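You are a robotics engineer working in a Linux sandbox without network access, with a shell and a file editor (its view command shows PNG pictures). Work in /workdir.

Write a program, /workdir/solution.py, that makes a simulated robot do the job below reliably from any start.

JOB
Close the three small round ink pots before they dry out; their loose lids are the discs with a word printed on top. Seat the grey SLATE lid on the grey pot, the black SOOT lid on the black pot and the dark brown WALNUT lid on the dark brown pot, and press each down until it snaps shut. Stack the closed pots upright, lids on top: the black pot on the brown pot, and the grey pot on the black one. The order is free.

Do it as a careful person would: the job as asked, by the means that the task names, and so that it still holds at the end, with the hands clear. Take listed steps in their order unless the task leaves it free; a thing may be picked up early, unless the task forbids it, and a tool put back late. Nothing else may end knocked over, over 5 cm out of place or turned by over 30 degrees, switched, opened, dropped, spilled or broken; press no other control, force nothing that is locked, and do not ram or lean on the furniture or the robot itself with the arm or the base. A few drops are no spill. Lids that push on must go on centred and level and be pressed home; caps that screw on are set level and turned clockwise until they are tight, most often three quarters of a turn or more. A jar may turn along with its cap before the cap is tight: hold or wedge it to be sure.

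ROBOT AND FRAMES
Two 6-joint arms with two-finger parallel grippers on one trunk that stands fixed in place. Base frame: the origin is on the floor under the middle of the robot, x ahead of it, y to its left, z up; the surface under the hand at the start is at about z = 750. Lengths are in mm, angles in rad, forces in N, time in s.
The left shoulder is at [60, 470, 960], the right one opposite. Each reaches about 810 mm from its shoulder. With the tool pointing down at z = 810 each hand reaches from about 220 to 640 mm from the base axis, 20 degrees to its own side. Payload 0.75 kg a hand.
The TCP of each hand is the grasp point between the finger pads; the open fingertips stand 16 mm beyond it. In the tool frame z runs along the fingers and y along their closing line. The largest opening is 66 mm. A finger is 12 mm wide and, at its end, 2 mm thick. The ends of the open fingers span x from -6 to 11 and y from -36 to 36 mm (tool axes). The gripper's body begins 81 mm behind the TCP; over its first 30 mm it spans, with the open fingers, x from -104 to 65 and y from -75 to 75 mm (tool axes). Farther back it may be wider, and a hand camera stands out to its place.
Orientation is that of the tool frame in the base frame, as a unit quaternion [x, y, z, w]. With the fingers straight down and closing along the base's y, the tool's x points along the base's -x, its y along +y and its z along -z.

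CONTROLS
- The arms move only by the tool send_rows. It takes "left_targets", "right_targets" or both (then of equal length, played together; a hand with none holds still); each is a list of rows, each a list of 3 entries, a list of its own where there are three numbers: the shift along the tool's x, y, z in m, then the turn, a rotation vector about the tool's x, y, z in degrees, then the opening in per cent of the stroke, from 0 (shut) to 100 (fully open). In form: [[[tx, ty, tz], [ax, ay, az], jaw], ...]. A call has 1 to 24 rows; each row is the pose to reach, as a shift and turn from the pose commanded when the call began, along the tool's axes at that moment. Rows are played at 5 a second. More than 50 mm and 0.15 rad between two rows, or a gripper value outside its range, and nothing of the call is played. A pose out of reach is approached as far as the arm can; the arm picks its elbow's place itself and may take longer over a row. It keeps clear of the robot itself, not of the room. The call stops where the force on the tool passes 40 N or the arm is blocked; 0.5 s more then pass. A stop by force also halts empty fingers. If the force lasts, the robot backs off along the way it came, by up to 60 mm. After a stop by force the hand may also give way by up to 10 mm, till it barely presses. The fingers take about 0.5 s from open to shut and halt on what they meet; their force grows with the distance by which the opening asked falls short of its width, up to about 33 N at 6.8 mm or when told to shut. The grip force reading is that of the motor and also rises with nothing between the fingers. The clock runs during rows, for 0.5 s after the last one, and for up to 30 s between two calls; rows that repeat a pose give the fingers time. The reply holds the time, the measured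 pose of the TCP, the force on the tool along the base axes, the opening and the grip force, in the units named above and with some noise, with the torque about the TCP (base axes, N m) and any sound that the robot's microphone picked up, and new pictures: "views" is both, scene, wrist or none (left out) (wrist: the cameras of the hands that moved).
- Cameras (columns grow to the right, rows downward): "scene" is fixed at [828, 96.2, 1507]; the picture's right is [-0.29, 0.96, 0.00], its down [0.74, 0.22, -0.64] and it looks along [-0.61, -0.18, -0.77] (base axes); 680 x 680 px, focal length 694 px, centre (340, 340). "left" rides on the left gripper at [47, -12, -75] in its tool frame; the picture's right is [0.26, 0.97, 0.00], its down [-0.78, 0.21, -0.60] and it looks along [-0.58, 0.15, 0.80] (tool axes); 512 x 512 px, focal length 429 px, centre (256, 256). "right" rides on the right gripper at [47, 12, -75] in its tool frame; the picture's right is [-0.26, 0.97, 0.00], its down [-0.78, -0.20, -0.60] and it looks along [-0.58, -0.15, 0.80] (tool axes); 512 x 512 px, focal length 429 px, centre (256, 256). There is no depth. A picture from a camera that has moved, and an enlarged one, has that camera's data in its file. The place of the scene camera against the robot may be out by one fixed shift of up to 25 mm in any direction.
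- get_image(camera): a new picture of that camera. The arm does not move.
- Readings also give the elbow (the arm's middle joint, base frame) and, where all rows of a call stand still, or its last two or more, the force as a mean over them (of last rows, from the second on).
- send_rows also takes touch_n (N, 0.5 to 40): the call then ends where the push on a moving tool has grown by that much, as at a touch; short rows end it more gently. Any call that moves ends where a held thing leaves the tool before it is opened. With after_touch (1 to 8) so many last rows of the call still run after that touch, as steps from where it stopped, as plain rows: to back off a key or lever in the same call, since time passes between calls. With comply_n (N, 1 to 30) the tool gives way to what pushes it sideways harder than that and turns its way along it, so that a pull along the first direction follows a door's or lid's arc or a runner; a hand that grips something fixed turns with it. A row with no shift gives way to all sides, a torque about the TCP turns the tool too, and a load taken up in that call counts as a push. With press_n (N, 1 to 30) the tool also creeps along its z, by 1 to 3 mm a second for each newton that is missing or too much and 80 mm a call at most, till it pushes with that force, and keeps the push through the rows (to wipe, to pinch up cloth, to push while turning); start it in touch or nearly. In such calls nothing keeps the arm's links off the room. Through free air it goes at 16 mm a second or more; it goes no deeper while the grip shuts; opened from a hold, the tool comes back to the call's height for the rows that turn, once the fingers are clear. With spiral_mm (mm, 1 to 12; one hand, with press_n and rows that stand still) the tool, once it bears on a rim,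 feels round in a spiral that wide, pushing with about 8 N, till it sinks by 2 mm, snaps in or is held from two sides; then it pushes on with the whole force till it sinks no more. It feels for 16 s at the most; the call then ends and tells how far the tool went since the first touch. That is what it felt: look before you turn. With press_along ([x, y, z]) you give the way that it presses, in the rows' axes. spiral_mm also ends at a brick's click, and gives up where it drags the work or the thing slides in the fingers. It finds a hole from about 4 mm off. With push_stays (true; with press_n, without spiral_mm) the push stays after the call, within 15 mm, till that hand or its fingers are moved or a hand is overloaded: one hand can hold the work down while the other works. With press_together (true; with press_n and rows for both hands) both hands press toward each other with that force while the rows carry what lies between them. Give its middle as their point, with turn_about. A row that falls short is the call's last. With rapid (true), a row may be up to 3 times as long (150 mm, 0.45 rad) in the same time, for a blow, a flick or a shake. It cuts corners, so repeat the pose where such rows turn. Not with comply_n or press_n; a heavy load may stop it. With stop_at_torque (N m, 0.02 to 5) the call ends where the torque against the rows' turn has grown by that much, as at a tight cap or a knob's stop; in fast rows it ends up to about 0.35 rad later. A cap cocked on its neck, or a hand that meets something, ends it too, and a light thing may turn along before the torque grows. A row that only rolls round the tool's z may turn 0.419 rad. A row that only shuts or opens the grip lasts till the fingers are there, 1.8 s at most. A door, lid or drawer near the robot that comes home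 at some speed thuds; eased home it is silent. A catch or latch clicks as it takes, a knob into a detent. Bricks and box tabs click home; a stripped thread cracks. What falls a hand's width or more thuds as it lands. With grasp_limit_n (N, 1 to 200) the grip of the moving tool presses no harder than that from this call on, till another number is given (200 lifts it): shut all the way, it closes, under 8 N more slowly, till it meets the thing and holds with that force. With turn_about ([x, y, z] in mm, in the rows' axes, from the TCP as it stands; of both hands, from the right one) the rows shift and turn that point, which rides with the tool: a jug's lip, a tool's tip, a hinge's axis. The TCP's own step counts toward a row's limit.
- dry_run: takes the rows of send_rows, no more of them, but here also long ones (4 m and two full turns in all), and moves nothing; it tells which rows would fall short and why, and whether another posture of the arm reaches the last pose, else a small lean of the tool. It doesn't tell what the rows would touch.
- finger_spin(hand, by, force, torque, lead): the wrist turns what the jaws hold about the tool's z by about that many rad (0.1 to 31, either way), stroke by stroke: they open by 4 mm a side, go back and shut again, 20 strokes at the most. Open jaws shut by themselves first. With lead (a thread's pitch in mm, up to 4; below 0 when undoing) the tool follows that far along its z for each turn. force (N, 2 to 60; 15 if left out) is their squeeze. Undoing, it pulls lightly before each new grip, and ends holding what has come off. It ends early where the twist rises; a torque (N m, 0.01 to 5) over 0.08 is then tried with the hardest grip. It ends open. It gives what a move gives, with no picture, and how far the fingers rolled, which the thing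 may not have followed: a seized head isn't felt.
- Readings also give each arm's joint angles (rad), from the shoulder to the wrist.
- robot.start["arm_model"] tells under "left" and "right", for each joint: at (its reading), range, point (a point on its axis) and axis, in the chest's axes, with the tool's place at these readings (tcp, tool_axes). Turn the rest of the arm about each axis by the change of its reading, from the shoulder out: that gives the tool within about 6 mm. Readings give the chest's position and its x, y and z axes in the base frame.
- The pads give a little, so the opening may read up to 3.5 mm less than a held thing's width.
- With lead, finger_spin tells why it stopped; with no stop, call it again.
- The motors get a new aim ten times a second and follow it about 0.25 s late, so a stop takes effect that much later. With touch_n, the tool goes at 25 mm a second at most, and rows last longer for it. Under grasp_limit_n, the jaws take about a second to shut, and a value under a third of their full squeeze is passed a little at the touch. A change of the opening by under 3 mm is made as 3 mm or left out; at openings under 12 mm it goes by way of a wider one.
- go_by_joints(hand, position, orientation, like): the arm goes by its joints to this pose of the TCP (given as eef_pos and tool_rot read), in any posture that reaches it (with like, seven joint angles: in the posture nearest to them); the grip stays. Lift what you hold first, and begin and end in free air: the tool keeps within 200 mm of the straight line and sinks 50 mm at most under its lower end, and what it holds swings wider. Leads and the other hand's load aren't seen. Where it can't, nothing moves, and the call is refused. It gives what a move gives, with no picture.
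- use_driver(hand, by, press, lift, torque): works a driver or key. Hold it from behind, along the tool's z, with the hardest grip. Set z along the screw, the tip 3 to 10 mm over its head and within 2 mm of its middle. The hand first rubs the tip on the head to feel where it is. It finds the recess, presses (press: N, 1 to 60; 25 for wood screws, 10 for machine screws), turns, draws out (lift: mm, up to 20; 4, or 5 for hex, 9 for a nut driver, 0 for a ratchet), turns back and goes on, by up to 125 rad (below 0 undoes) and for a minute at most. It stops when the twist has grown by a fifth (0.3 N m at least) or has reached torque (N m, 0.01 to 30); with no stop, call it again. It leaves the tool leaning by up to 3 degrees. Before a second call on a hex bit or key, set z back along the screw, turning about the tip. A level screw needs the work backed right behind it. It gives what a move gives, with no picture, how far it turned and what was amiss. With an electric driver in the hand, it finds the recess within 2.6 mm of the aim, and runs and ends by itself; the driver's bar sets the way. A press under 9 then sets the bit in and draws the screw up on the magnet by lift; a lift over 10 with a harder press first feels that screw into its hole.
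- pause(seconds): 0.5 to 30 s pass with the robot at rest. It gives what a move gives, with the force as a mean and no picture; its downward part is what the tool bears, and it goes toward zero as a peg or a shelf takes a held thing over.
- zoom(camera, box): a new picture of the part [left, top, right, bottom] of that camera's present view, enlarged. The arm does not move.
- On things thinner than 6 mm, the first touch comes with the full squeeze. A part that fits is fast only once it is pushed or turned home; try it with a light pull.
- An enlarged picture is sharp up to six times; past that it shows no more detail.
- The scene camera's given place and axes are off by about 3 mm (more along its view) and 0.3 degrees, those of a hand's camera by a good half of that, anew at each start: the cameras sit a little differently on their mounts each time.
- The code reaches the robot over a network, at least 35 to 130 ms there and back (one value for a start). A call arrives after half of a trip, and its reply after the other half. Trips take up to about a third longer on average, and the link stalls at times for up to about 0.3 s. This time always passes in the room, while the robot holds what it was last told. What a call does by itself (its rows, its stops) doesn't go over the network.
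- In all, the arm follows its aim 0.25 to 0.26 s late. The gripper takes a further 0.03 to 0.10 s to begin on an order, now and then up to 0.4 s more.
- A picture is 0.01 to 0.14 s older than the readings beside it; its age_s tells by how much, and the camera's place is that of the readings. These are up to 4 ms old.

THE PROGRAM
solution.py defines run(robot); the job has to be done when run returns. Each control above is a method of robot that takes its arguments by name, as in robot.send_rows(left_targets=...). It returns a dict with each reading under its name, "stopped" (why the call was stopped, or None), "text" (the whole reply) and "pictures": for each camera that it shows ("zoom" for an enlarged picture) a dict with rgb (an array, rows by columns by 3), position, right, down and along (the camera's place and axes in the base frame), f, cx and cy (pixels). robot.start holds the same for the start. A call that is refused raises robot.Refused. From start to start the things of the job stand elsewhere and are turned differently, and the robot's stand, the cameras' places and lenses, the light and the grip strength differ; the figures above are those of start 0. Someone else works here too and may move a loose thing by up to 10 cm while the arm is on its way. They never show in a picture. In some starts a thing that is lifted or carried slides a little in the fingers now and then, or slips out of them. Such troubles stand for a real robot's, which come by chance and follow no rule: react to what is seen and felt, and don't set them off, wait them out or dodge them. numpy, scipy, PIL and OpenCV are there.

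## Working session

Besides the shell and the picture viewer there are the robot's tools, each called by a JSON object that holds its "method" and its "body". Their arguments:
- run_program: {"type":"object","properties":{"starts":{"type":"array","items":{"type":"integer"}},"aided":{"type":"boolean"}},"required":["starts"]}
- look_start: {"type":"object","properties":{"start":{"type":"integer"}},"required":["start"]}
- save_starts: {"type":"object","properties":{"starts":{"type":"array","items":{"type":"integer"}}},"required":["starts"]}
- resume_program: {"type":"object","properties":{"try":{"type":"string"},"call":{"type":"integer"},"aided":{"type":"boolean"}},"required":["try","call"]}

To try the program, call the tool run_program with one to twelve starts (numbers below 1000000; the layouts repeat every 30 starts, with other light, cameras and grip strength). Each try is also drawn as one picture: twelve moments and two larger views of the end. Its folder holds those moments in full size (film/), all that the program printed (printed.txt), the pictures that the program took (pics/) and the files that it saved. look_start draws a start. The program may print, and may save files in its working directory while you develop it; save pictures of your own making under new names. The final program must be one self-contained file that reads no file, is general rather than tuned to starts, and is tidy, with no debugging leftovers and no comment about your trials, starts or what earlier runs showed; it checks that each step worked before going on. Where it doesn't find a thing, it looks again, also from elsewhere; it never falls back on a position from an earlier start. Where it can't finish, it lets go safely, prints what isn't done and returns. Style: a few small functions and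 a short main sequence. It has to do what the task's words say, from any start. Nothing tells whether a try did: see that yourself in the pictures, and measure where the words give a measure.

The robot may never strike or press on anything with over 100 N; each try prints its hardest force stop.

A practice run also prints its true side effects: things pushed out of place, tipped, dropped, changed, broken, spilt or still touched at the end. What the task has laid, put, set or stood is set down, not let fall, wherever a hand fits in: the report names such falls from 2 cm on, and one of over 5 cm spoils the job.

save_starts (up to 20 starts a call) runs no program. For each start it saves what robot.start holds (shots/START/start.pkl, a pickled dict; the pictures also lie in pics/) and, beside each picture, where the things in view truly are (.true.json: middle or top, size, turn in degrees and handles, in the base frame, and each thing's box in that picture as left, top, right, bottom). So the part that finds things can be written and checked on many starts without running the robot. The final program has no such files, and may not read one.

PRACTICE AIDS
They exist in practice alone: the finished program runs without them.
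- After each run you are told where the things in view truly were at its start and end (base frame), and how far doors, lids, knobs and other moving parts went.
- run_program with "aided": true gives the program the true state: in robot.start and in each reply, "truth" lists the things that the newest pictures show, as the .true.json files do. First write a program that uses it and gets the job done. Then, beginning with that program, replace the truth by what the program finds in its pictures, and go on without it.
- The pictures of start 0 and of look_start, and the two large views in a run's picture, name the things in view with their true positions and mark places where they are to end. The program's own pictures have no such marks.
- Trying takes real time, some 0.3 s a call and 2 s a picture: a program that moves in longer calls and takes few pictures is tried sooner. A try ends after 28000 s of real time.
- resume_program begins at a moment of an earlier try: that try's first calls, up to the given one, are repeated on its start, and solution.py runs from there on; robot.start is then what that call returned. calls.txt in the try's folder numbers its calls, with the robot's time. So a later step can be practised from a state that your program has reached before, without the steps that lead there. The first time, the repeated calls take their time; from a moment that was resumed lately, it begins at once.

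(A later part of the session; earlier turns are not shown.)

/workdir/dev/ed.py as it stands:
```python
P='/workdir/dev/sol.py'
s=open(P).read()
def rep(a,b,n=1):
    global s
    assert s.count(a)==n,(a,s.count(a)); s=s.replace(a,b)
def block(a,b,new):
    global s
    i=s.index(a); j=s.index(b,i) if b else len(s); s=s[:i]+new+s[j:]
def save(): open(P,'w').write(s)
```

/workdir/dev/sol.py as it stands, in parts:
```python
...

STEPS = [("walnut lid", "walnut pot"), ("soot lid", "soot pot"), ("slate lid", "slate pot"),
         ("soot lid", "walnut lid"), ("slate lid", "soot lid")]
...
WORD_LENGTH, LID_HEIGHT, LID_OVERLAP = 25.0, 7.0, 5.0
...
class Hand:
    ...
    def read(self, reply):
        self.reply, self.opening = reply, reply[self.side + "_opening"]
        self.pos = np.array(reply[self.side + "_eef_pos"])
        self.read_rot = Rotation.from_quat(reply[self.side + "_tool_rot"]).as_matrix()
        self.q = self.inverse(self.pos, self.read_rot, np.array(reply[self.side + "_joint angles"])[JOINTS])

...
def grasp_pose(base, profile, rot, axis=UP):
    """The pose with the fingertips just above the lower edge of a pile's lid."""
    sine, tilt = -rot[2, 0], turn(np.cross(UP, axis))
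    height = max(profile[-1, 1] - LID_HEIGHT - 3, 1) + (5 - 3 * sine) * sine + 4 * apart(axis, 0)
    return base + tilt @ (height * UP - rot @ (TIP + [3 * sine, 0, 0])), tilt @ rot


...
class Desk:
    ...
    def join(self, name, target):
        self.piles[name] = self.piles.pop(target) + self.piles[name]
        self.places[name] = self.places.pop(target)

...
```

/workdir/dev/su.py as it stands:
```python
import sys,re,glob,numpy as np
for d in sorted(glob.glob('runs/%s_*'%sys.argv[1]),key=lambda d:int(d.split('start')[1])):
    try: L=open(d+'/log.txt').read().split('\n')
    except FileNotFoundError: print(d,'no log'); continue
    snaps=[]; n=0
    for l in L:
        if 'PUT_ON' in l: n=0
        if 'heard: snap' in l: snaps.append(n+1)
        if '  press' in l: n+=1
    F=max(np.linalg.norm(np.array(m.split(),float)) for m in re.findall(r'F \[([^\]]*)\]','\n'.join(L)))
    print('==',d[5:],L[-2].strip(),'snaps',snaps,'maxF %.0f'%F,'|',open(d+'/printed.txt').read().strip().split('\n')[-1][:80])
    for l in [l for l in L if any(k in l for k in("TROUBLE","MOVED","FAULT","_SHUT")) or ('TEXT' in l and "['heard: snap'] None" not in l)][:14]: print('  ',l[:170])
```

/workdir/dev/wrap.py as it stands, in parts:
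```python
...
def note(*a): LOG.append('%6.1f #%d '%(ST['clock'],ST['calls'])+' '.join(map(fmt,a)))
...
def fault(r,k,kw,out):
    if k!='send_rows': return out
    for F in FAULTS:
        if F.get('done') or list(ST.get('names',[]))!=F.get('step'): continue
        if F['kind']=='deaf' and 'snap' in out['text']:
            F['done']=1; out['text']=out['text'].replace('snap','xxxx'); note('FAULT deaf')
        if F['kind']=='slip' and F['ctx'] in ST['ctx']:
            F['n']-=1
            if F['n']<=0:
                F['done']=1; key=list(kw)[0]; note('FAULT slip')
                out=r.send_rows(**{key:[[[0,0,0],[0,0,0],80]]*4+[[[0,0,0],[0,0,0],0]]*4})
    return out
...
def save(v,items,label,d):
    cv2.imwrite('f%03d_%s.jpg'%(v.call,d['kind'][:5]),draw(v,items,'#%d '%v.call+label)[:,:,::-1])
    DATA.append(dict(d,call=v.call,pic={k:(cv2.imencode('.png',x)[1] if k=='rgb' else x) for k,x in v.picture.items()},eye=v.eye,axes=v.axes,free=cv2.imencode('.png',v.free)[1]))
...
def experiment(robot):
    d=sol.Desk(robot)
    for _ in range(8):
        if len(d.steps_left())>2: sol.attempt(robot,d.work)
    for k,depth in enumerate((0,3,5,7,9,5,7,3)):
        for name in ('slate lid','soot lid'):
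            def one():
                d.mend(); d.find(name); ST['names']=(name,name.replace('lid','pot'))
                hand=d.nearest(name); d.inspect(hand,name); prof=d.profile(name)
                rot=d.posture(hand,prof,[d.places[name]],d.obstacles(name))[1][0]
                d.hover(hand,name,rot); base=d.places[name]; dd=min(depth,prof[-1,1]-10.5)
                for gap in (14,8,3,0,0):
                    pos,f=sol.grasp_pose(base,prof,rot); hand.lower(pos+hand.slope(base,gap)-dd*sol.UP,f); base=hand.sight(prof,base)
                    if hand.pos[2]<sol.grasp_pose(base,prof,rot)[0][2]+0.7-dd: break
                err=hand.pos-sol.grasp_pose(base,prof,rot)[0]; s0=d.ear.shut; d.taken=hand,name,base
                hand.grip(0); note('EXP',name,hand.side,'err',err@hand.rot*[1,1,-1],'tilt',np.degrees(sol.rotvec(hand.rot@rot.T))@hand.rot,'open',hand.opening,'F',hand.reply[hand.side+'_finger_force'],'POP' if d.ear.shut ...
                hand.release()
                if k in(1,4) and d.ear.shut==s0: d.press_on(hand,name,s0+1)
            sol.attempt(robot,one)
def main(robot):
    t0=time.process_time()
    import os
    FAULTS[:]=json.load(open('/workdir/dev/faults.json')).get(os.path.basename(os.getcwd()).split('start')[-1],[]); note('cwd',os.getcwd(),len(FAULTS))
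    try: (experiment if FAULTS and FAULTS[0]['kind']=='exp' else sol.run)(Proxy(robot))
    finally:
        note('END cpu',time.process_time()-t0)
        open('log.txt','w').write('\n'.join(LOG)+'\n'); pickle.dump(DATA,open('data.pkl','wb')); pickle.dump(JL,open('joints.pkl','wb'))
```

{"method": "run_program", "body": {"starts": [108,19,20,26], "aided": true}}

```text
start 108: the program ran to its end; ended at 643 s after 503 calls; force stops 0; side effects: none; picture: runs/035_start108/film.png
truly, at the start (base frame, mm): walnut ink pot middle [451.0, 162.0, 758.0], turned -150.0 degrees; soot ink pot middle [387.0, -158.0, 759.0], turned 173.0 degrees; slate ink pot middle [528.0, -376.0, 757.0], turned -178.0 degrees; walnut ink pot lid middle [410.0, 40.0, 753.0], turned -90.0 degrees; soot ink pot lid middle [410.0, -100.0, 753.0], turned -90.0 degrees; washi tape roll middle [460.0, -360.0, 757.0], turned -90.0 degrees; slate ink pot lid middle [410.0, -240.0, 753.0], turned -90.0 degrees; chipboard card middle [645.0, 195.0, 750.0], turned -87.0 degrees; album tie middle [693.0, 81.0, 752.0]; journal card middle [685.0, -20.0, 766.0], turned 114.0 degrees; red album page middle [694.0, -37.0, 766.0], turned to 180.5 degrees (shut 0.0, open 180.0); album tie middle [709.0, -307.0, 753.0]; album cover middle [692.0, -37.0, 756.0], turned to 180.5 degrees (shut 0.0, open 180.0); album tie middle [712.0, 74.0, 752.0]; album tie middle [728.0, -330.0, 753.0]; grid craft mat middle [759.0, -329.0, 751.0], turned -90.0 degrees
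truly, at the end (base frame, mm): walnut ink pot middle [451.0, 163.0, 758.0], turned -151.0 degrees; soot ink pot middle [389.0, -165.0, 759.0], turned 171.0 degrees; slate ink pot middle [500.0, -439.0, 757.0], turned -178.0 degrees; walnut ink pot lid middle [451.0, 163.0, 764.0], turned -78.0 degrees; soot ink pot lid middle [389.0, -165.0, 766.0], turned -95.0 degrees; washi tape roll middle [460.0, -360.0, 757.0], turned -90.0 degrees; slate ink pot lid middle [500.0, -439.0, 762.0], turned -124.0 degrees; journal card middle [685.0, -20.0, 766.0], turned 114.0 degrees; red album page middle [694.0, -37.0, 766.0], turned to 180.5 degrees (shut 0.0, open 180.0); album cover middle [692.0, -37.0, 756.0], turned to 180.5 degrees (shut 0.0, open 180.0); album tie middle [709.0, -307.0, 753.0]; olive album page middle [757.0, -183.0, 773.0], turned to -0.0 degrees (shut 0.0, open 180.0); paper bag album middle [756.0, -180.0, 767.0], turned -66.0 degrees; striped album page middle [760.0, -183.0, 782.0], turned to -0.0 degrees (shut 0.0, open 180.0); album tie middle [728.0, -330.0, 753.0]; album tie middle [693.0, 81.0, 752.0]
truly, parts that move: red album page turns from 0 (shut) to 180 (open) degrees: 180.5 at the start, 180.5 to 180.5 on the way, 180.5 at the end; album cover turns from 0 (shut) to 180 (open) degrees: 180.5 at the start, 180.5 to 180.5 on the way, 180.5 at the end; olive album page turns from 0 (shut) to 180 (open) degrees: -0 at the start, -0 to -0 on the way, -0 at the end; striped album page turns from 0 (shut) to 180 (open) degrees: -0 at the start, -0 to -0 on the way, -0 at the end; brown album page turns from 0 (shut) to 180 (open) degrees: -0 at the start, -0 to -0 on the way, -0 at the end
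Trouble: it is not where it was
Trouble: the slate pot is not where it was

start 19: the program ran to its end; ended at 606 s after 481 calls; force stops 0; side effects: none; picture: runs/035_start19/film.png
truly, at the start (base frame, mm): walnut ink pot middle [454.0, 153.0, 758.0], turned -142.0 degrees; soot ink pot middle [504.0, -64.0, 759.0], turned -14.0 degrees; slate ink pot middle [422.0, -233.0, 757.0], turned 87.0 degrees; walnut ink pot lid middle [360.0, 90.0, 753.0], turned -90.0 degrees; soot ink pot lid middle [360.0, -50.0, 753.0], turned -90.0 degrees; slate ink pot lid middle [360.0, -190.0, 753.0], turned -90.0 degrees; washi tape roll middle [410.0, -310.0, 757.0], turned -90.0 degrees; chipboard card middle [595.0, 245.0, 750.0], turned -87.0 degrees; album tie middle [643.0, 131.0, 752.0]; chipboard tag middle [585.0, 380.0, 750.0], turned -2.0 degrees; album tie middle [662.0, 123.0, 752.0]; journal card middle [635.0, 29.0, 766.0], turned 114.0 degrees; album tie middle [659.0, -257.0, 753.0]; red album page middle [644.0, 13.0, 766.0], turned to 180.5 degrees (shut 0.0, open 180.0); album cover middle [642.0, 13.0, 756.0], turned to 180.5 degrees (shut 0.0, open 180.0); chipboard card middle [690.0, 250.0, 750.0], turned -94.0 degrees
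truly, at the end (base frame, mm): walnut ink pot middle [454.0, 152.0, 758.0], turned -143.0 degrees; soot ink pot middle [497.0, -64.0, 759.0], turned -12.0 degrees; slate ink pot middle [427.0, -243.0, 757.0], turned 89.0 degrees; walnut ink pot lid middle [454.0, 152.0, 764.0], turned -78.0 degrees; soot ink pot lid middle [497.0, -64.0, 766.0], turned -101.0 degrees; journal card middle [635.0, 29.0, 766.0], turned 114.0 degrees; red album page middle [644.0, 13.0, 766.0], turned to 180.5 degrees (shut 0.0, open 180.0); album cover middle [642.0, 13.0, 756.0], turned to 180.5 degrees (shut 0.0, open 180.0); slate ink pot lid middle [427.0, -243.0, 762.0], turned -99.0 degrees; olive album page middle [707.0, -133.0, 773.0], turned to -0.0 degrees (shut 0.0, open 180.0); paper bag album middle [706.0, -130.0, 767.0], turned -66.0 degrees; striped album page middle [710.0, -133.0, 782.0], turned to -0.0 degrees (shut 0.0, open 180.0); lace tag middle [717.0, -122.0, 785.0], turned -44.0 degrees; brown album page middle [708.0, -133.0, 764.0], turned to -0.0 degrees (shut 0.0, open 180.0); album tie middle [643.0, 131.0, 752.0]; album tie middle [662.0, 123.0, 752.0]
truly, parts that move: red album page turns from 0 (shut) to 180 (open) degrees: 180.5 at the start, 180.5 to 180.5 on the way, 180.5 at the end; album cover turns from 0 (shut) to 180 (open) degrees: 180.5 at the start, 180.5 to 180.5 on the way, 180.5 at the end; olive album page turns from 0 (shut) to 180 (open) degrees: -0 at the start, -0 to -0 on the way, -0 at the end; striped album page turns from 0 (shut) to 180 (open) degrees: -0 at the start, -0 to -0 on the way, -0 at the end; brown album page turns from 0 (shut) to 180 (open) degrees: -0 at the start, -0 to -0 on the way, -0 at the end

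start 20: the program ran to its end; ended at 704 s after 522 calls; force stops 1, the hardest at 40 N; side effects: none; picture: runs/035_start20/film.png
truly, at the start (base frame, mm): walnut ink pot middle [407.0, 59.0, 758.0], turned 48.0 degrees; soot ink pot middle [405.0, -36.0, 759.0], turned 45.0 degrees; slate ink pot middle [382.0, -193.0, 757.0], turned -59.0 degrees; walnut ink pot lid middle [310.0, 40.0, 753.0], turned -90.0 degrees; soot ink pot lid middle [310.0, -100.0, 753.0], turned -90.0 degrees; washi tape roll middle [360.0, -360.0, 757.0], turned -90.0 degrees; album tie middle [609.0, -307.0, 753.0]; album tie middle [628.0, -330.0, 753.0]; journal card middle [585.0, -21.0, 766.0], turned 114.0 degrees; album tie middle [593.0, 81.0, 752.0]; grid craft mat middle [659.0, -329.0, 751.0], turned -90.0 degrees; red album page middle [594.0, -37.0, 766.0], turned to 180.5 degrees (shut 0.0, open 180.0); chipboard card middle [545.0, 195.0, 750.0], turned -87.0 degrees; slate ink pot lid middle [310.0, -240.0, 753.0], turned -90.0 degrees; album cover middle [592.0, -37.0, 756.0], turned to 180.5 degrees (shut 0.0, open 180.0); album tie middle [612.0, 73.0, 752.0]
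truly, at the end (base frame, mm): walnut ink pot middle [407.0, 59.0, 758.0], turned 48.0 degrees; soot ink pot middle [408.0, -38.0, 759.0], turned 46.0 degrees; slate ink pot middle [381.0, -104.0, 757.0], turned -59.0 degrees; walnut ink pot lid middle [407.0, 59.0, 764.0], turned -80.0 degrees; soot ink pot lid middle [407.0, -38.0, 766.0], turned -93.0 degrees; slate ink pot lid middle [381.0, -104.0, 762.0], turned -85.0 degrees; journal card middle [585.0, -21.0, 766.0], turned 114.0 degrees; red album page middle [594.0, -37.0, 766.0], turned to 180.5 degrees (shut 0.0, open 180.0); album cover middle [592.0, -37.0, 756.0], turned to 180.5 degrees (shut 0.0, open 180.0); album tie middle [593.0, 81.0, 752.0]; album tie middle [612.0, 73.0, 752.0]; chipboard card middle [545.0, 195.0, 750.0], turned -87.0 degrees; paper bag album middle [656.0, -180.0, 767.0], turned -66.0 degrees; lace tag middle [667.0, -172.0, 785.0], turned -44.0 degrees; olive album page middle [657.0, -183.0, 773.0], turned to -0.0 degrees (shut 0.0, open 180.0); striped album page middle [660.0, -183.0, 782.0], turned to -0.0 degrees (shut 0.0, open 180.0)
truly, parts that move: red album page turns from 0 (shut) to 180 (open) degrees: 180.5 at the start, 180.5 to 180.5 on the way, 180.5 at the end; album cover turns from 0 (shut) to 180 (open) degrees: 180.5 at the start, 180.5 to 180.5 on the way, 180.5 at the end; striped album page turns from 0 (shut) to 180 (open) degrees: -0 at the start, -0 to -0 on the way, -0 at the end; olive album page turns from 0 (shut) to 180 (open) degrees: -0 at the start, -0 to -0 on the way, -0 at the end; brown album page turns from 0 (shut) to 180 (open) degrees: -0 at the start, -0 to -0 on the way, -0 at the end; hole punch lever turns from 0 (shut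) to 22 (open) degrees: -0 at the start, -0 to -0 on the way, -0 at the end
Trouble: it is not where it was
Trouble: the slate pot is not where it was

start 26: the program ran to its end; ended at 608 s after 474 calls; force stops 1, the hardest at 40 N; side effects: none; picture: runs/035_start26/film.png
truly, at the start (base frame, mm): walnut ink pot middle [513.0, 132.0, 758.0], turned -124.0 degrees; soot ink pot middle [481.0, -103.0, 759.0], turned 138.0 degrees; slate ink pot middle [473.0, -222.0, 757.0], turned -167.0 degrees; walnut ink pot lid middle [360.0, 40.0, 753.0], turned -90.0 degrees; soot ink pot lid middle [360.0, -100.0, 753.0], turned -90.0 degrees; slate ink pot lid middle [360.0, -240.0, 753.0], turned -90.0 degrees; washi tape roll middle [410.0, -360.0, 757.0], turned -90.0 degrees; chipboard card middle [595.0, 195.0, 750.0], turned -87.0 degrees; album tie middle [643.0, 81.0, 752.0]; journal card middle [635.0, -20.0, 766.0], turned 114.0 degrees; red album page middle [644.0, -37.0, 766.0], turned to 180.5 degrees (shut 0.0, open 180.0); album tie middle [659.0, -307.0, 753.0]; album cover middle [642.0, -37.0, 756.0], turned to 180.5 degrees (shut 0.0, open 180.0); striped album page middle [710.0, -183.0, 782.0], turned to -0.0 degrees (shut 0.0, open 180.0); album tie middle [662.0, 74.0, 752.0]; lace tag middle [717.0, -172.0, 785.0], turned -44.0 degrees
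truly, at the end (base frame, mm): walnut ink pot middle [512.0, 132.0, 758.0], turned -124.0 degrees; soot ink pot middle [447.0, -59.0, 759.0], turned 136.0 degrees; slate ink pot middle [473.0, -225.0, 757.0], turned -168.0 degrees; walnut ink pot lid middle [512.0, 132.0, 764.0], turned -72.0 degrees; soot ink pot lid middle [447.0, -59.0, 766.0], turned -96.0 degrees; slate ink pot lid middle [473.0, -225.0, 762.0], turned -96.0 degrees; journal card middle [635.0, -20.0, 766.0], turned 114.0 degrees; red album page middle [644.0, -37.0, 766.0], turned to 180.5 degrees (shut 0.0, open 180.0); album cover middle [642.0, -37.0, 756.0], turned to 180.5 degrees (shut 0.0, open 180.0); album tie middle [643.0, 81.0, 752.0]; album tie middle [662.0, 74.0, 752.0]; paper bag album middle [706.0, -180.0, 767.0], turned -66.0 degrees; olive album page middle [707.0, -183.0, 773.0], turned to -0.0 degrees (shut 0.0, open 180.0); striped album page middle [710.0, -183.0, 782.0], turned to -0.0 degrees (shut 0.0, open 180.0); chipboard card middle [595.0, 195.0, 750.0], turned -87.0 degrees; washi tape roll middle [410.0, -360.0, 757.0], turned -90.0 degrees
truly, parts that move: red album page turns from 0 (shut) to 180 (open) degrees: 180.5 at the start, 180.5 to 180.5 on the way, 180.5 at the end; album cover turns from 0 (shut) to 180 (open) degrees: 180.5 at the start, 180.5 to 180.5 on the way, 180.5 at the end; striped album page turns from 0 (shut) to 180 (open) degrees: -0 at the start, -0 to -0 on the way, -0 at the end; olive album page turns from 0 (shut) to 180 (open) degrees: -0 at the start, -0 to -0 on the way, -0 at the end; brown album page turns from 0 (shut) to 180 (open) degrees: -0 at the start, -0 to -0 on the way, -0 at the end
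Trouble: it is not where it was
```

```bash
cd /workdir && for s in 108 19 20 26; do echo == $s; grep -E "EXP|heard|stops|PRESS_ON" runs/035_start$s/log.txt | sed -E 's/^ *[0-9.]+ #[0-9]+ //; s/ +/ /g; s/EXP //; s/ lid//; s/TEXT//' | cut -c1-100 | awk '/PRESS_ON/{printf "P ";next} /heard: snap/{printf "snap ";next} /heard: pop/{printf "pop ";next} /stops/{next} {print $1,substr($0,index($0,"err"))}' | sed 's/tilt.*open/open/'; done; grep -A32 -m1 PRESS_ON runs/035_start19/log.txt | cut -c1-190 | tail -16
```

```text
== 108
snap snap snap slate err [ 0.4 0. -0.1] open 40.80 F 26.50 
soot err [ 0.5 0.3 -0.4] open 42.00 F 26.00 
slate err [ 0.5 -0.6 -2.4] open 40.80 F 26.40 
P soot err [ 1. -0.6 -3.8] open 41.70 F 26.30 
P slate err [ 1.4 0.1 -5.4] open 40.50 F 25.40 
soot err [ 1.2 -0.7 -5.5] open 41.70 F 26.60 
slate err [-0.2 0.5 -5.4] open 40.80 F 26.10 
soot err [ 1.2 -0.6 -9.1] open 41.10 F 26.00 
slate err [ 0. -0.1 -5.5] open 40.80 F 26.20 
P soot err [ 0.2 -2.4 -9. ] open 41.10 F 26.40 
P slate err [ 0.4 0.5 -5.4] open 40.80 F 25.80 
soot err [ 0.2 -0.3 -5. ] open 41.70 F 26.30 
slate err [ 0.3 0. -5.5] open 40.80 F 26.20 
soot err [-0.6 -2.2 -7.6] open 41.10 F 25.90 
slate err [ 1.7 0.4 -4.1] open 40.50 F 26.40 
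soot err [ 0.3 -0.1 -2.3] open 41.70 F 26.20 
== 19
snap snap snap slate err [-0.2 0.7 0.4] open 40.50 F 32.90 
soot err [-0.4 0.3 1.2] open 42.90 F 33.40 
slate err [ 0.9 0.7 -2.4] open 39.90 F 32.80 
P soot err [-1.2 0.6 -3.2] open 42.60 F 33.30 
P slate err [-0.5 -0.2 -5.4] open 39.60 F 33.30 
soot err [ 2.4 -0.2 -4.8] open 42.60 F 32.80 
slate err [ 0.3 -0.8 -5.6] open 39.60 F 33.00 
soot err [ 1.1 -0.4 -6.6] open 41.70 F 32.90 
slate err [-0.4 0.4 -5.4] open 39.60 F 32.80 
P soot err [ 1.1 2.7 -9.3] open 41.10 F 32.90 
P slate err [ 0.1 -0.6 -5.3] open 39.60 F 33.10 
soot err [ 2.1 0.1 -7.6] open 41.40 F 33.50 
slate err [ 1. -0.4 -5.5] open 39.60 F 33.20 
soot err [ 1.1 -0.6 -6.6] open 41.40 F 32.60 
slate err [ 1.2 0.1 -3.6] open 39.60 F 33.00 
soot err [ 3.6 0.9 -9.3] open 41.10 F 32.70 
== 20
snap snap snap slate err [ 1.1 -0.3 -0.3] open 40.60 F 32.80 
soot err [ 0.3 -0.9 -1.7] open 42.60 F 33.60 
slate err [ 0.7 0. -3.9] open 40.00 F 32.50 
P soot err [ 1.4 -1.9 -6.5] open 41.20 F 33.10 
P slate err [ 0.2 0.7 -4.7] open 40.00 F 32.90 
pop soot err [ 0.4 -1.2 -6. ] open 41.80 F 33.10 POP
snap slate err [ 0.6 -0.6 -5.5] open 40.00 F 33.10 
pop soot err [-0. 0.4 -7.1] open 41.20 F 33.80 POP
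snap slate err [ 0.5 -0. -5.4] open 40.00 F 32.90 
P soot err [ 1.5 -0.8 -9.1] open 41.20 F 32.90 
P slate err [-0.1 -0.1 -4.3] open 40.00 F 32.60 
soot err [ 2.3 0. -7.9] open 41.20 F 32.50 
slate err [ 1. 0.4 -5.3] open 40.00 F 32.90 
soot err [-0.5 0.2 -9.2] open 41.20 F 32.40 
slate err [-0.4 0.4 -3.7] open 40.00 F 33.00 
soot err [ 0.2 0.7 -2.6] open 42.30 F 33.50 
== 26
snap snap snap slate err [ 0.1 -0.1 -0.1] open 40.80 F 32.60 
soot err [0.2 0.4 0.3] open 42.40 F 33.00 
slate err [ 1.1 0.4 -3.2] open 40.50 F 32.90 
P soot err [-0.7 -0.7 -3.4] open 42.10 F 33.20 
P slate err [ 0.7 -0.2 -5.5] open 40.50 F 33.00 
soot err [ 1.6 0.2 -6.9] open 41.30 F 32.60 
slate err [ 0.9 0.5 -5.4] open 40.50 F 32.40 
soot err [ 0.9 1. -7. ] open 41.30 F 32.90 
slate err [ 0.8 0.6 -5.3] open 40.50 F 33.20 
P soot err [-0.3 -1.1 -9.2] open 41.00 F 33.30 
P slate err [ 0.3 -0.4 -5.5] open 40.50 F 33.00 
soot err [ 0.4 0.4 -4.7] open 42.40 F 33.00 
slate err [ 1.3 -0.5 -5.5] open 40.50 F 33.40 
soot err [-1.1 -0.5 -7.9] open 41.30 F 33.30 
slate err [ 0.6 -0.1 -3.5] open 40.50 F 33.00 
soot err [ 0.6 0.2 -5.1] open 42.40 F 33.20 
 278.2 #208   press [ 425.2 -229.9  782.4] F [1. 2. 8.] ([421.0, -234.0], [759.0, 766.0], 1) ([421.0, -234.0], [750.0, 764.0], 0)
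 279.9 #209   move right [ 425.2 -229.9  807.4] err [-0.4 -0.4 -1.1] q5 0.92 F [-0.  1. -9.] open 0.00
 279.9 #209 FIND soot lid
 279.9 #209 INSPECT right soot lid
 279.9 #209 SCAN right [503.3 -62.8 771.9] 130.00
 282.3 #210   move right [449.5 -90.8 896. ] err [ 1.  -1.2  4.9] q5 1.45 F [-20. -19.  -4.] open 56.10
 282.3 #212    id [508.8 -59.7 760. ] ['soot pot', 'soot lid'] [505.6 -61.3 752.4] [-0.6 -0.9] merit 1.40 ([504.0, -64.0], [763.0, 770.0], 0)
 282.3 #212  posture right cost 0.28 lean 9.17 swing [0.] rho [602.]
 282.3 #212 HOVER right soot lid
 286.0 #213   move right [507.7 -60.2 808.4] err [-0.1 -0.4  3.6] q5 1.16 F [5. 6. 7.] open 56.10
 286.0 #214    fit sight h20 [503.3 -62.3 751.6] d [-0.7 -0.2  0.3] tilt [-0.1 -0.2] score 0.64
 287.6 #215   lower right [505.1 -60.8 789.7] err [ 0.9 -1.9  0.1] rot [-0.4 -0.2 -0.4] F [5. 4. 5.]
 287.6 #216    fit sight h20 [503.6 -63.3 752. ] d [ 0.4 -0.7  0.4] tilt [0.  0.6] score 0.57
 289.2 #217   lower right [504.8 -61.7 784.1] err [-2.2  0.3 -5.8] rot [-0.1  0.9  0. ] F [-23. -21.   2.]
 289.2 #218    fit sight h20 [503.1 -62.8 751.9] d [-0.5  0.  -0.1] tilt [-0.1 -0.1] score 0.61
 290.9 #219   lower right [503.7 -62.3 779. ] err [ 0.3  0.9 -1.8] rot [-0.3  0.4  0.5] F [ 1. -0.  3.]
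```

```bash
cd /workdir && python3 - <<'E'
import glob,re
for f in sorted(glob.glob('runs/035_*/log.txt')):
    L=open(f).read().split('\n'); on=False; out=[]
    for l in L:
        if 'PRESS_ON' in l: on=True; out.append('\n  '+l.split()[4])
        if 'EXP' in l: on=False
        if on and ('  press' in l or (' id ' in l and out[-1].startswith('\n') and out[-1].strip() in l)):
            m=re.search(r'\(\[(\S+), (\S+)\]',l); F=re.search(r'F \[(.*?)\]',l)
            out.append('%d,%d'%(float(m[1]),float(m[2]))+(' Fz%s'%F[1].split()[2] if F else ''))
    print(f[5:-8],' | '.join(out))
E
```

```text
035_start108 
  slate | 502,-434 | 503,-434 Fz8. | 503,-433 Fz9. | 503,-433 Fz10. | 
  soot | 385,-159 | 386,-158 Fz11. | 386,-158 Fz9. | 385,-158 Fz6. | 
  slate | 501,-437 | 501,-437 Fz10. | 501,-437 Fz8. | 501,-437 Fz10. | 
  soot | 387,-161 | 388,-162 Fz9. | 388,-162 Fz10. | 387,-162 Fz8.
035_start19 
  slate | 421,-233 | 421,-233 Fz9. | 421,-233 Fz8. | 421,-234 Fz8. | 
  soot | 503,-63 | 502,-64 Fz8. | 502,-62 Fz7. | 501,-63 Fz8. | 
  slate | 424,-241 | 425,-240 Fz11. | 425,-240 Fz11. | 425,-240 Fz15. | 
  soot | 501,-63 | 500,-63 Fz6. | 500,-63 Fz6. | 498,-63 Fz6.
035_start20 
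  slate | 382,-103 | 382,-102 Fz8. | 382,-103 Fz8. | 381,-103 Fz7. | 
  soot | 408,-38 | 408,-38 Fz3. | 408,-39 Fz5. | 408,-39 Fz0. | 
  slate | 382,-105 | 382,-104 Fz8. | 382,-104 Fz7. | 381,-104 Fz8. | 
  soot | 409,-39 | 409,-39 Fz5. | 409,-39 Fz6. | 409,-39 Fz7.
035_start26 
  slate | 473,-220 | 474,-220 Fz10. | 474,-219 Fz8. | 473,-220 Fz7. | 
  soot | 451,-63 | 451,-63 Fz4. | 450,-63 Fz4. | 450,-63 Fz4. | 
  slate | 473,-223 | 473,-223 Fz7. | 473,-223 Fz6. | 473,-223 Fz5. | 
  soot | 448,-64 | 449,-62 Fz8. | 449,-62 Fz7. | 447,-60 Fz-0.
```

```bash
cd /workdir && python3 - <<'E'
import sys; sys.path.insert(0,'/workdir/dev')
from ed import *
rep('''    """The pose with the fingertips just above the lower edge of a pile's lid."""''','''    """The pose with the fingertips at the lower edge of a pile's lid."""''')
rep("profile[-1, 1] - LID_HEIGHT - 3, 1)","profile[-1, 1] - LID_HEIGHT - 1, 1)")
save()
p='/workdir/dev/wrap.py'; s=open(p).read()
s=s.replace("""        if F['kind']=='slip'""","""        if F['kind'] in('ram','fakepop') and F['ctx'] in ST['ctx']:
            F['n']-=1
            if F['n']<=0:
                F['done']=1; key=list(kw)[0]; note('FAULT',F['kind'])
                if F['kind']=='ram':
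                    d=F['d']; out=r.send_rows(**{key:[[[d[0]/1e3,d[1]/1e3,d[2]/1e3],[d[3],0,0],0]]*4+[[[0,0,0],[0,0,0],0]]*3})
                else: out['text']+='\\nheard: pop'
        if F['kind']=='slip'""")
open(p,'w').write(s)
import json
A=["soot lid","walnut lid"]; B=["slate lid","soot lid"]
json.dump({
"21":[dict(kind='ram',step=A,ctx='seat',n=3,d=[0,0,14,2]),dict(kind='ram',step=B,ctx='seat',n=3,d=[0,2,14,-2])],
"22":[dict(kind='ram',step=A,ctx='seat',n=3,d=[3,0,12,0]),dict(kind='ram',step=B,ctx='seat',n=3,d=[-3,0,12,0])],
"23":[dict(kind='fakepop',step=A,ctx='seat',n=3),dict(kind='fakepop',step=B,ctx='seat',n=3)],
"24":[dict(kind='ram',step=A,ctx='seat',n=3,d=[0,0,18,3]),dict(kind='ram',step=B,ctx='seat',n=3,d=[0,0,18,3])],
"25":[dict(kind='deaf',step=["soot lid","soot pot"]),dict(kind='ram',step=B,ctx='seat',n=3,d=[2,2,14,0])],
},open('/workdir/dev/faults.json','w'))
E
python3 -c "import solution"
```

```text
(no output)
```

{"method": "run_program", "body": {"starts": [21,22,23,24,25], "aided": true}}

```text
start 21: the program ran to its end; ended at 382 s after 258 calls; force stops 0; side effects: none; picture: runs/036_start21/film.png
truly, at the start (base frame, mm): walnut ink pot middle [391.0, 83.0, 758.0], turned 173.0 degrees; soot ink pot middle [457.0, -104.0, 759.0], turned 84.0 degrees; slate ink pot middle [445.0, -211.0, 757.0], turned 59.0 degrees; walnut ink pot lid middle [310.0, 90.0, 753.0], turned -90.0 degrees; soot ink pot lid middle [310.0, -50.0, 753.0], turned -90.0 degrees; washi tape roll middle [360.0, -310.0, 757.0], turned -90.0 degrees; slate ink pot lid middle [310.0, -190.0, 753.0], turned -90.0 degrees; album tie middle [609.0, -257.0, 753.0]; album tie middle [628.0, -280.0, 753.0]; grid craft mat middle [659.0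, -279.0, 751.0], turned -90.0 degrees; striped album page middle [660.0, -133.0, 782.0], turned to -0.0 degrees (shut 0.0, open 180.0); olive album page middle [657.0, -133.0, 773.0], turned to -0.0 degrees (shut 0.0, open 180.0); floral pull-out card middle [704.0, -211.0, 785.0], turned -66.0 degrees; brown album page middle [658.0, -133.0, 764.0], turned to -0.0 degrees (shut 0.0, open 180.0); journal card middle [585.0, 30.0, 766.0], turned 114.0 degrees; paper bag album middle [656.0, -130.0, 767.0], turned -66.0 degrees
truly, at the end (base frame, mm): walnut ink pot middle [390.0, 83.0, 758.0], turned 173.0 degrees; soot ink pot middle [391.0, 82.0, 776.0], turned 99.0 degrees; slate ink pot middle [391.0, 85.0, 794.0], turned 44.0 degrees; walnut ink pot lid middle [390.0, 84.0, 764.0], turned -84.0 degrees; soot ink pot lid middle [391.0, 82.0, 784.0], turned -91.0 degrees; washi tape roll middle [360.0, -310.0, 757.0], turned -90.0 degrees; rubber stamp middle [525.0, -575.0, 764.0], turned -84.0 degrees; chipboard card middle [545.0, 245.0, 750.0], turned -87.0 degrees; rubber stamp middle [585.0, -572.0, 764.0], turned -95.0 degrees; slate ink pot lid middle [391.0, 85.0, 800.0], turned -119.0 degrees; album tie middle [609.0, -257.0, 753.0]; album tie middle [628.0, -280.0, 753.0]
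truly, parts that move: striped album page turns from 0 (shut) to 180 (open) degrees: -0 at the start, -0 to -0 on the way, -0 at the end; olive album page turns from 0 (shut) to 180 (open) degrees: -0 at the start, -0 to -0 on the way, -0 at the end; brown album page turns from 0 (shut) to 180 (open) degrees: -0 at the start, -0 to -0 on the way, -0 at the end; red album page turns from 0 (shut) to 180 (open) degrees: 180.5 at the start, 180.5 to 180.5 on the way, 180.5 at the end; album cover turns from 0 (shut) to 180 (open) degrees: 180.5 at the start, 180.5 to 180.5 on the way, 180.5 at the end; hole punch lever turns from 0 (shut) to 22 (open) degrees: -0 at the start, -0 to -0 on the way, -0 at the end
The pots are closed and stacked.

start 22: the program ran to its end; ended at 364 s after 275 calls; force stops 0; side effects: none; picture: runs/036_start22/film.png
truly, at the start (base frame, mm): walnut ink pot middle [465.0, 170.0, 758.0], turned -108.0 degrees; soot ink pot middle [463.0, 71.0, 759.0], turned -93.0 degrees; slate ink pot middle [511.0, -157.0, 757.0], turned -19.0 degrees; walnut ink pot lid middle [360.0, 140.0, 753.0], turned -90.0 degrees; soot ink pot lid middle [360.0, 0.0, 753.0], turned -90.0 degrees; slate ink pot lid middle [360.0, -140.0, 753.0], turned -90.0 degrees; washi tape roll middle [410.0, -260.0, 757.0], turned -90.0 degrees; journal card middle [635.0, 80.0, 766.0], turned 114.0 degrees; red album page middle [644.0, 63.0, 766.0], turned to 180.5 degrees (shut 0.0, open 180.0); album cover middle [642.0, 63.0, 756.0], turned to 180.5 degrees (shut 0.0, open 180.0); album tie middle [643.0, 181.0, 752.0]; chipboard card middle [595.0, 295.0, 750.0], turned -87.0 degrees; album tie middle [662.0, 174.0, 752.0]; album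 tie middle [659.0, -207.0, 753.0]
truly, at the end (base frame, mm): walnut ink pot middle [463.0, 172.0, 758.0], turned -108.0 degrees; soot ink pot middle [464.0, 173.0, 776.0], turned -86.0 degrees; slate ink pot middle [463.0, 173.0, 794.0], turned 23.0 degrees; walnut ink pot lid middle [464.0, 172.0, 764.0], turned -79.0 degrees; soot ink pot lid middle [464.0, 173.0, 784.0], turned -70.0 degrees; washi tape roll middle [410.0, -260.0, 757.0], turned -90.0 degrees; slate ink pot lid middle [463.0, 173.0, 800.0], turned -60.0 degrees; rubber stamp middle [575.0, -525.0, 764.0], turned -84.0 degrees; chipboard card middle [595.0, 295.0, 750.0], turned -87.0 degrees; rubber stamp middle [635.0, -522.0, 764.0], turned -95.0 degrees
truly, parts that move: red album page turns from 0 (shut) to 180 (open) degrees: 180.5 at the start, 180.5 to 180.5 on the way, 180.5 at the end; album cover turns from 0 (shut) to 180 (open) degrees: 180.5 at the start, 180.5 to 180.5 on the way, 180.5 at the end; striped album page turns from 0 (shut) to 180 (open) degrees: -0 at the start, -0 to -0 on the way, -0 at the end; olive album page turns from 0 (shut) to 180 (open) degrees: -0 at the start, -0 to -0 on the way, -0 at the end; brown album page turns from 0 (shut) to 180 (open) degrees: -0 at the start, -0 to -0 on the way, -0 at the end
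The pots are closed and stacked.

start 23: the program ran to its end; ended at 391 s after 297 calls; force stops 0; side effects: none; picture: runs/036_start23/film.png
truly, at the start (base frame, mm): walnut ink pot middle [457.0, 73.0, 758.0], turned -30.0 degrees; soot ink pot middle [446.0, -179.0, 759.0], turned -38.0 degrees; slate ink pot middle [394.0, -107.0, 757.0], turned 89.0 degrees; walnut ink pot lid middle [360.0, 90.0, 753.0], turned -90.0 degrees; soot ink pot lid middle [360.0, -50.0, 753.0], turned -90.0 degrees; washi tape roll middle [410.0, -310.0, 757.0], turned -90.0 degrees; slate ink pot lid middle [360.0, -190.0, 753.0], turned -90.0 degrees; journal card middle [635.0, 29.0, 766.0], turned 114.0 degrees; red album page middle [644.0, 13.0, 766.0], turned to 180.5 degrees (shut 0.0, open 180.0); album cover middle [642.0, 13.0, 756.0], turned to 180.5 degrees (shut 0.0, open 180.0); album tie middle [643.0, 131.0, 752.0]; chipboard card middle [595.0, 245.0, 750.0], turned -87.0 degrees; album tie middle [659.0, -257.0, 753.0]; album tie middle [662.0, 123.0, 752.0]; album tie middle [678.0, -280.0, 753.0]; grid craft mat middle [709.0, -279.0, 751.0], turned -90.0 degrees
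truly, at the end (base frame, mm): walnut ink pot middle [456.0, 73.0, 758.0], turned -30.0 degrees; soot ink pot middle [454.0, 74.0, 776.0], turned -5.0 degrees; slate ink pot middle [454.0, 72.0, 794.0], turned 132.0 degrees; walnut ink pot lid middle [456.0, 73.0, 764.0], turned -83.0 degrees; soot ink pot lid middle [454.0, 73.0, 783.0], turned -96.0 degrees; washi tape roll middle [410.0, -310.0, 757.0], turned -90.0 degrees; rubber stamp middle [575.0, -575.0, 764.0], turned -84.0 degrees; rubber stamp middle [635.0, -572.0, 764.0], turned -95.0 degrees; slate ink pot lid middle [454.0, 72.0, 799.0], turned -42.0 degrees
truly, parts that move: red album page turns from 0 (shut) to 180 (open) degrees: 180.5 at the start, 180.5 to 180.5 on the way, 180.5 at the end; album cover turns from 0 (shut) to 180 (open) degrees: 180.5 at the start, 180.5 to 180.5 on the way, 180.5 at the end; striped album page turns from 0 (shut) to 180 (open) degrees: -0 at the start, -0 to -0 on the way, -0 at the end; olive album page turns from 0 (shut) to 180 (open) degrees: -0 at the start, -0 to -0 on the way, -0 at the end; brown album page turns from 0 (shut) to 180 (open) degrees: -0 at the start, -0 to -0 on the way, -0 at the end
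The pots are closed and stacked.

start 24: the program ran to its end; ended at 351 s after 290 calls; force stops 0; side effects: none; picture: runs/036_start24/film.png
truly, at the start (base frame, mm): walnut ink pot middle [436.0, 86.0, 758.0], turned -70.0 degrees; soot ink pot middle [482.0, -62.0, 759.0], turned 65.0 degrees; slate ink pot middle [511.0, -247.0, 757.0], turned 59.0 degrees; walnut ink pot lid middle [360.0, 90.0, 753.0], turned -90.0 degrees; soot ink pot lid middle [360.0, -50.0, 753.0], turned -90.0 degrees; washi tape roll middle [410.0, -310.0, 757.0], turned -90.0 degrees; slate ink pot lid middle [360.0, -190.0, 753.0], turned -90.0 degrees; album tie middle [659.0, -257.0, 753.0]; album tie middle [678.0, -280.0, 753.0]; journal card middle [635.0, 30.0, 766.0], turned 114.0 degrees; grid craft mat middle [709.0, -279.0, 751.0], turned -90.0 degrees; red album page middle [644.0, 13.0, 766.0], turned to 180.5 degrees (shut 0.0, open 180.0); album cover middle [642.0, 13.0, 756.0], turned to 180.5 degrees (shut 0.0, open 180.0); striped album page middle [710.0, -133.0, 782.0], turned to -0.0 degrees (shut 0.0, open 180.0); olive album page middle [707.0, -133.0, 773.0], turned to -0.0 degrees (shut 0.0, open 180.0); album tie middle [643.0, 131.0, 752.0]
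truly, at the end (base frame, mm): walnut ink pot middle [427.0, 78.0, 758.0], turned -69.0 degrees; soot ink pot middle [424.0, 77.0, 776.0], turned 76.0 degrees; slate ink pot middle [422.0, 77.0, 794.0], turned 147.0 degrees; walnut ink pot lid middle [427.0, 79.0, 764.0], turned -83.0 degrees; soot ink pot lid middle [424.0, 77.0, 783.0], turned -90.0 degrees; washi tape roll middle [410.0, -310.0, 757.0], turned -90.0 degrees; rubber stamp middle [575.0, -575.0, 764.0], turned -84.0 degrees; slate ink pot lid middle [422.0, 77.0, 799.0], turned -9.0 degrees; chipboard card middle [595.0, 245.0, 750.0], turned -87.0 degrees; rubber stamp middle [635.0, -572.0, 764.0], turned -95.0 degrees
truly, parts that move: red album page turns from 0 (shut) to 180 (open) degrees: 180.5 at the start, 180.5 to 180.5 on the way, 180.5 at the end; album cover turns from 0 (shut) to 180 (open) degrees: 180.5 at the start, 180.5 to 180.5 on the way, 180.5 at the end; striped album page turns from 0 (shut) to 180 (open) degrees: -0 at the start, -0 to -0 on the way, -0 at the end; olive album page turns from 0 (shut) to 180 (open) degrees: -0 at the start, -0 to -0 on the way, -0 at the end; brown album page turns from 0 (shut) to 180 (open) degrees: -0 at the start, -0 to -0 on the way, -0 at the end
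Trouble: it is not where it was
Trouble: the walnut lid is not where it was
The pots are closed and stacked.

start 25: the program ran to its end; ended at 401 s after 312 calls; force stops 0; side effects: none; picture: runs/036_start25/film.png
truly, at the start (base frame, mm): walnut ink pot middle [418.0, 102.0, 758.0], turned -2.0 degrees; soot ink pot middle [497.0, -170.0, 759.0], turned -61.0 degrees; slate ink pot middle [464.0, -277.0, 757.0], turned 57.0 degrees; walnut ink pot lid middle [360.0, 40.0, 753.0], turned -90.0 degrees; soot ink pot lid middle [360.0, -100.0, 753.0], turned -90.0 degrees; slate ink pot lid middle [360.0, -240.0, 753.0], turned -90.0 degrees; journal card middle [635.0, -21.0, 766.0], turned 114.0 degrees; washi tape roll middle [410.0, -360.0, 757.0], turned -90.0 degrees; red album page middle [644.0, -37.0, 766.0], turned to 180.5 degrees (shut 0.0, open 180.0); album tie middle [643.0, 81.0, 752.0]; album cover middle [642.0, -37.0, 756.0], turned to 180.5 degrees (shut 0.0, open 180.0); chipboard card middle [595.0, 195.0, 750.0], turned -87.0 degrees; album tie middle [662.0, 73.0, 752.0]; chipboard card middle [690.0, 200.0, 750.0], turned -94.0 degrees; chipboard tag middle [585.0, 330.0, 750.0], turned -2.0 degrees; lace tag middle [717.0, -172.0, 785.0], turned -44.0 degrees
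truly, at the end (base frame, mm): walnut ink pot middle [416.0, 104.0, 758.0], turned -2.0 degrees; soot ink pot middle [418.0, 104.0, 776.0], turned -107.0 degrees; slate ink pot middle [418.0, 104.0, 794.0], turned 99.0 degrees; walnut ink pot lid middle [417.0, 104.0, 764.0], turned -81.0 degrees; soot ink pot lid middle [418.0, 104.0, 784.0], turned -153.0 degrees; washi tape roll middle [410.0, -360.0, 757.0], turned -90.0 degrees; slate ink pot lid middle [418.0, 104.0, 800.0], turned -60.0 degrees; rubber stamp middle [575.0, -625.0, 764.0], turned -84.0 degrees; chipboard card middle [595.0, 195.0, 750.0], turned -87.0 degrees; rubber stamp middle [635.0, -622.0, 764.0], turned -95.0 degrees; album tie middle [659.0, -307.0, 753.0]
truly, parts that move: red album page turns from 0 (shut) to 180 (open) degrees: 180.5 at the start, 180.5 to 180.5 on the way, 180.5 at the end; album cover turns from 0 (shut) to 180 (open) degrees: 180.5 at the start, 180.5 to 180.5 on the way, 180.5 at the end; striped album page turns from 0 (shut) to 180 (open) degrees: -0 at the start, -0 to -0 on the way, -0 at the end; olive album page turns from 0 (shut) to 180 (open) degrees: -0 at the start, -0 to -0 on the way, -0 at the end; brown album page turns from 0 (shut) to 180 (open) degrees: -0 at the start, -0 to -0 on the way, -0 at the end
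The pots are closed and stacked.
```

```bash
cd /workdir && sed -i 's/"_SHUT")/"_SHUT","PRESS_ON")/' dev/su.py && python3 dev/su.py 036 | cut -c1-130; grep -A14 "FAULT" runs/036_start24/log.txt | cut -c1-200 | head -64
```

```text
== 036_start21 382.3 #256 END cpu 135.91 snaps [1, 1, 1] maxF 33 | The pots are closed and stacked.
    307.2 #199 FAULT ram
    363.9 #246 FAULT ram
== 036_start22 363.6 #273 END cpu 71.21 snaps [1, 1, 1] maxF 30 | The pots are closed and stacked.
    235.0 #176 FAULT ram
    340.3 #254 FAULT ram
== 036_start23 390.9 #297 END cpu 73.80 snaps [1, 1, 1, 1] maxF 29 | The pots are closed and stacked.
    255.4 #208 FAULT fakepop
    257.1 #209 TEXT ['heard: pop'] None
    260.6 #212 PRESS_ON left soot lid 3
    288.5 #227 PRESS_ON right slate lid 3
    355.6 #275 FAULT fakepop
    357.2 #276 TEXT ['heard: pop'] None
    360.7 #279 PRESS_ON left slate lid 3
    373.7 #289 TEXT ['heard: pop'] None
== 036_start24 350.8 #288 END cpu 70.07 snaps [1, 1, 1] maxF 34 | The pots are closed and stacked.
    138.5 #107 MOVED slate ink pot [511.0, -247.0, 757.0] [446.0, -201.0, 757.0]
    138.5 #108 MOVED slate ink pot [446.0, -201.0, 757.0] [435.0, -193.0, 757.0]
    138.5 #108 TROUBLE in sight : it is not where it was
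    213.3 #178 FAULT ram
    216.9 #179 MOVED walnut ink pot [435.0, 86.0, 758.0] [429.0, 80.0, 758.0]
    220.4 #184 TROUBLE in put_on : the walnut lid is not where it was
    322.2 #266 FAULT ram
== 036_start25 400.4 #311 END cpu 65.86 snaps [1, 1] maxF 32 | The pots are closed and stacked.
    129.3 #105 FAULT deaf
    132.9 #106 TEXT ['heard: xxxx'] None
    143.4 #114 SET_DOWN_SHUT right soot lid soot pot
    153.5 #121 PRESS_ON right soot lid 2
    182.4 #137 PRESS_ON left walnut lid 2
    387.2 #302 FAULT ram
 213.3 #178 FAULT ram
 216.9 #179 MOVED walnut ink pot [435.0, 86.0, 758.0] [429.0, 80.0, 758.0]
 216.9 #179   lower right [436.2  79.  800.9] err [ 2.9  2.1 -4.9] rot [ 0.  -0.8 -0.3] F [18. 24.  1.] ([438.0, 89.0], [779.0, 788.0], 1) ([429.0, 81.0], [760.0, 768.0], 0)
 216.9 #180    fit check_load h20 [441.9  84.4 767.7] d [-0.3 -0.3  0.1] tilt [-0.1  0.9] score 0.64
 216.9 #180    load [ 9.7 -0.2 27. ] [-27.9  -0. ] open 43.00
 216.9 #180 SIGHT_UNDER right soot lid walnut lid
 216.9 #180 CARRY right soot lid [440.1  84.4 786.4]
 218.6 #181   move right [437.3  80.6 814.7] err [-1.2 -2.1 -4.8] q5 0.82 F [16. 23. -8.] open 43.00 ([435.0, 86.0], [793.0, 801.0], 1) ([427.0, 79.0], [760.0, 767.0], 0)
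 218.6 #182    fit check_load h20 [438.8  81.9 781.5] d [ 0.1  0.1 -0. ] tilt [0.2 0.9] score 0.77
 218.6 #182    load [ 9.6 -0.2 27.1] [-27.8   0. ] open 43.00
 218.6 #182    fit sight_under h18 [440.7  81.3 750.9] d [ 1.9 -1.1  0. ] tilt [-0. -0.] score 0.21
 218.6 #182 CARRY right soot lid [445.2  91.8 786.4]
 220.4 #183   move right [442.3  88.  814.8] err [1.  3.6 5. ] q5 0.86 F [-11. -14.   3.] open 43.00 ([443.0, 99.0], [803.0, 811.0], 0) ([427.0, 79.0], [760.0, 767.0], 0)
 220.4 #184    fit check_load h20 [446.4  95.9 791.5] d [ 0.1  0.1 -0. ] tilt [-0.4 -0.9] score 0.75
 220.4 #184    load [ 9.5 -0.2 27.2] [-27.8   0. ] open 43.00
--
 322.2 #266 FAULT ram
 326.0 #267   lower right [426.9  72.7 824.4] err [ -1.5   3.9 -12.3] rot [-0.3  0.1  0.2] F [18. 28. -5.] ([425.0, 83.0], [795.0, 804.0], 1) ([424.0, 77.0], [780.0, 787.0], 0)
 326.0 #268    fit check_load h16 [427.8  79.6 787.9] d [-0.1 -0.2  0.1] tilt [0.5 0.8] score 0.76
 326.0 #268    load [ 6.8 -0.1 23.5] [-25.   -0.5] open 41.00
 326.0 #268 SIGHT_UNDER right slate lid soot lid
 326.0 #268 CARRY right slate lid [429.9  76.7 806.1]
 327.6 #269   move right [427.3  73.4 830.3] err [-1.5  0.1 -2.7] q5 0.90 F [17. 25. -4.] open 41.00 ([425.0, 80.0], [811.0, 819.0], 1) ([424.0, 77.0], [780.0, 787.0], 0)
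 327.6 #270    fit check_load h16 [428.3  76.7 803.4] d [-0.  0. -0.] tilt [0.2 0.3] score 0.77
 327.6 #270    load [ 6.8 -0.1 23.6] [-25.   -0.5] open 41.00
 327.6 #270    fit sight_under h38 [426.8  73.8 750.3] d [-1.8 -1.  -0.2] tilt [-0.1  0. ] score 0.50
 329.4 #271   lower right [425.   71.7 824.1] err [ 0.6 -0.6 -0.2] rot [-0.3  0.4 -0.2] F [16. 25. -5.] ([425.0, 78.0], [807.0, 815.0], 1) ([424.0, 77.0], [780.0, 787.0], 0)
 329.4 #272    fit check_load h16 [428.   74.3 799.7] d [-0. -0.  0.] tilt [0.4 0.3] score 0.77
 329.4 #272    load [ 6.8 -0.1 23.6] [-25.   -0.5] open 41.00
 331.1 #273   lower right [424.6  71.  819.1] err [0.8 0.1 0.7] rot [-0.1  0.1  0.3] F [18. 26. -4.] ([425.0, 78.0], [804.0, 811.0], 1) ([424.0, 77.0], [780.0, 787.0], 0)
 331.1 #274    fit check_load h16 [427.9  74.3 795.6] d [-0. -0.  0.] tilt [0.  0.2] score 0.78
```

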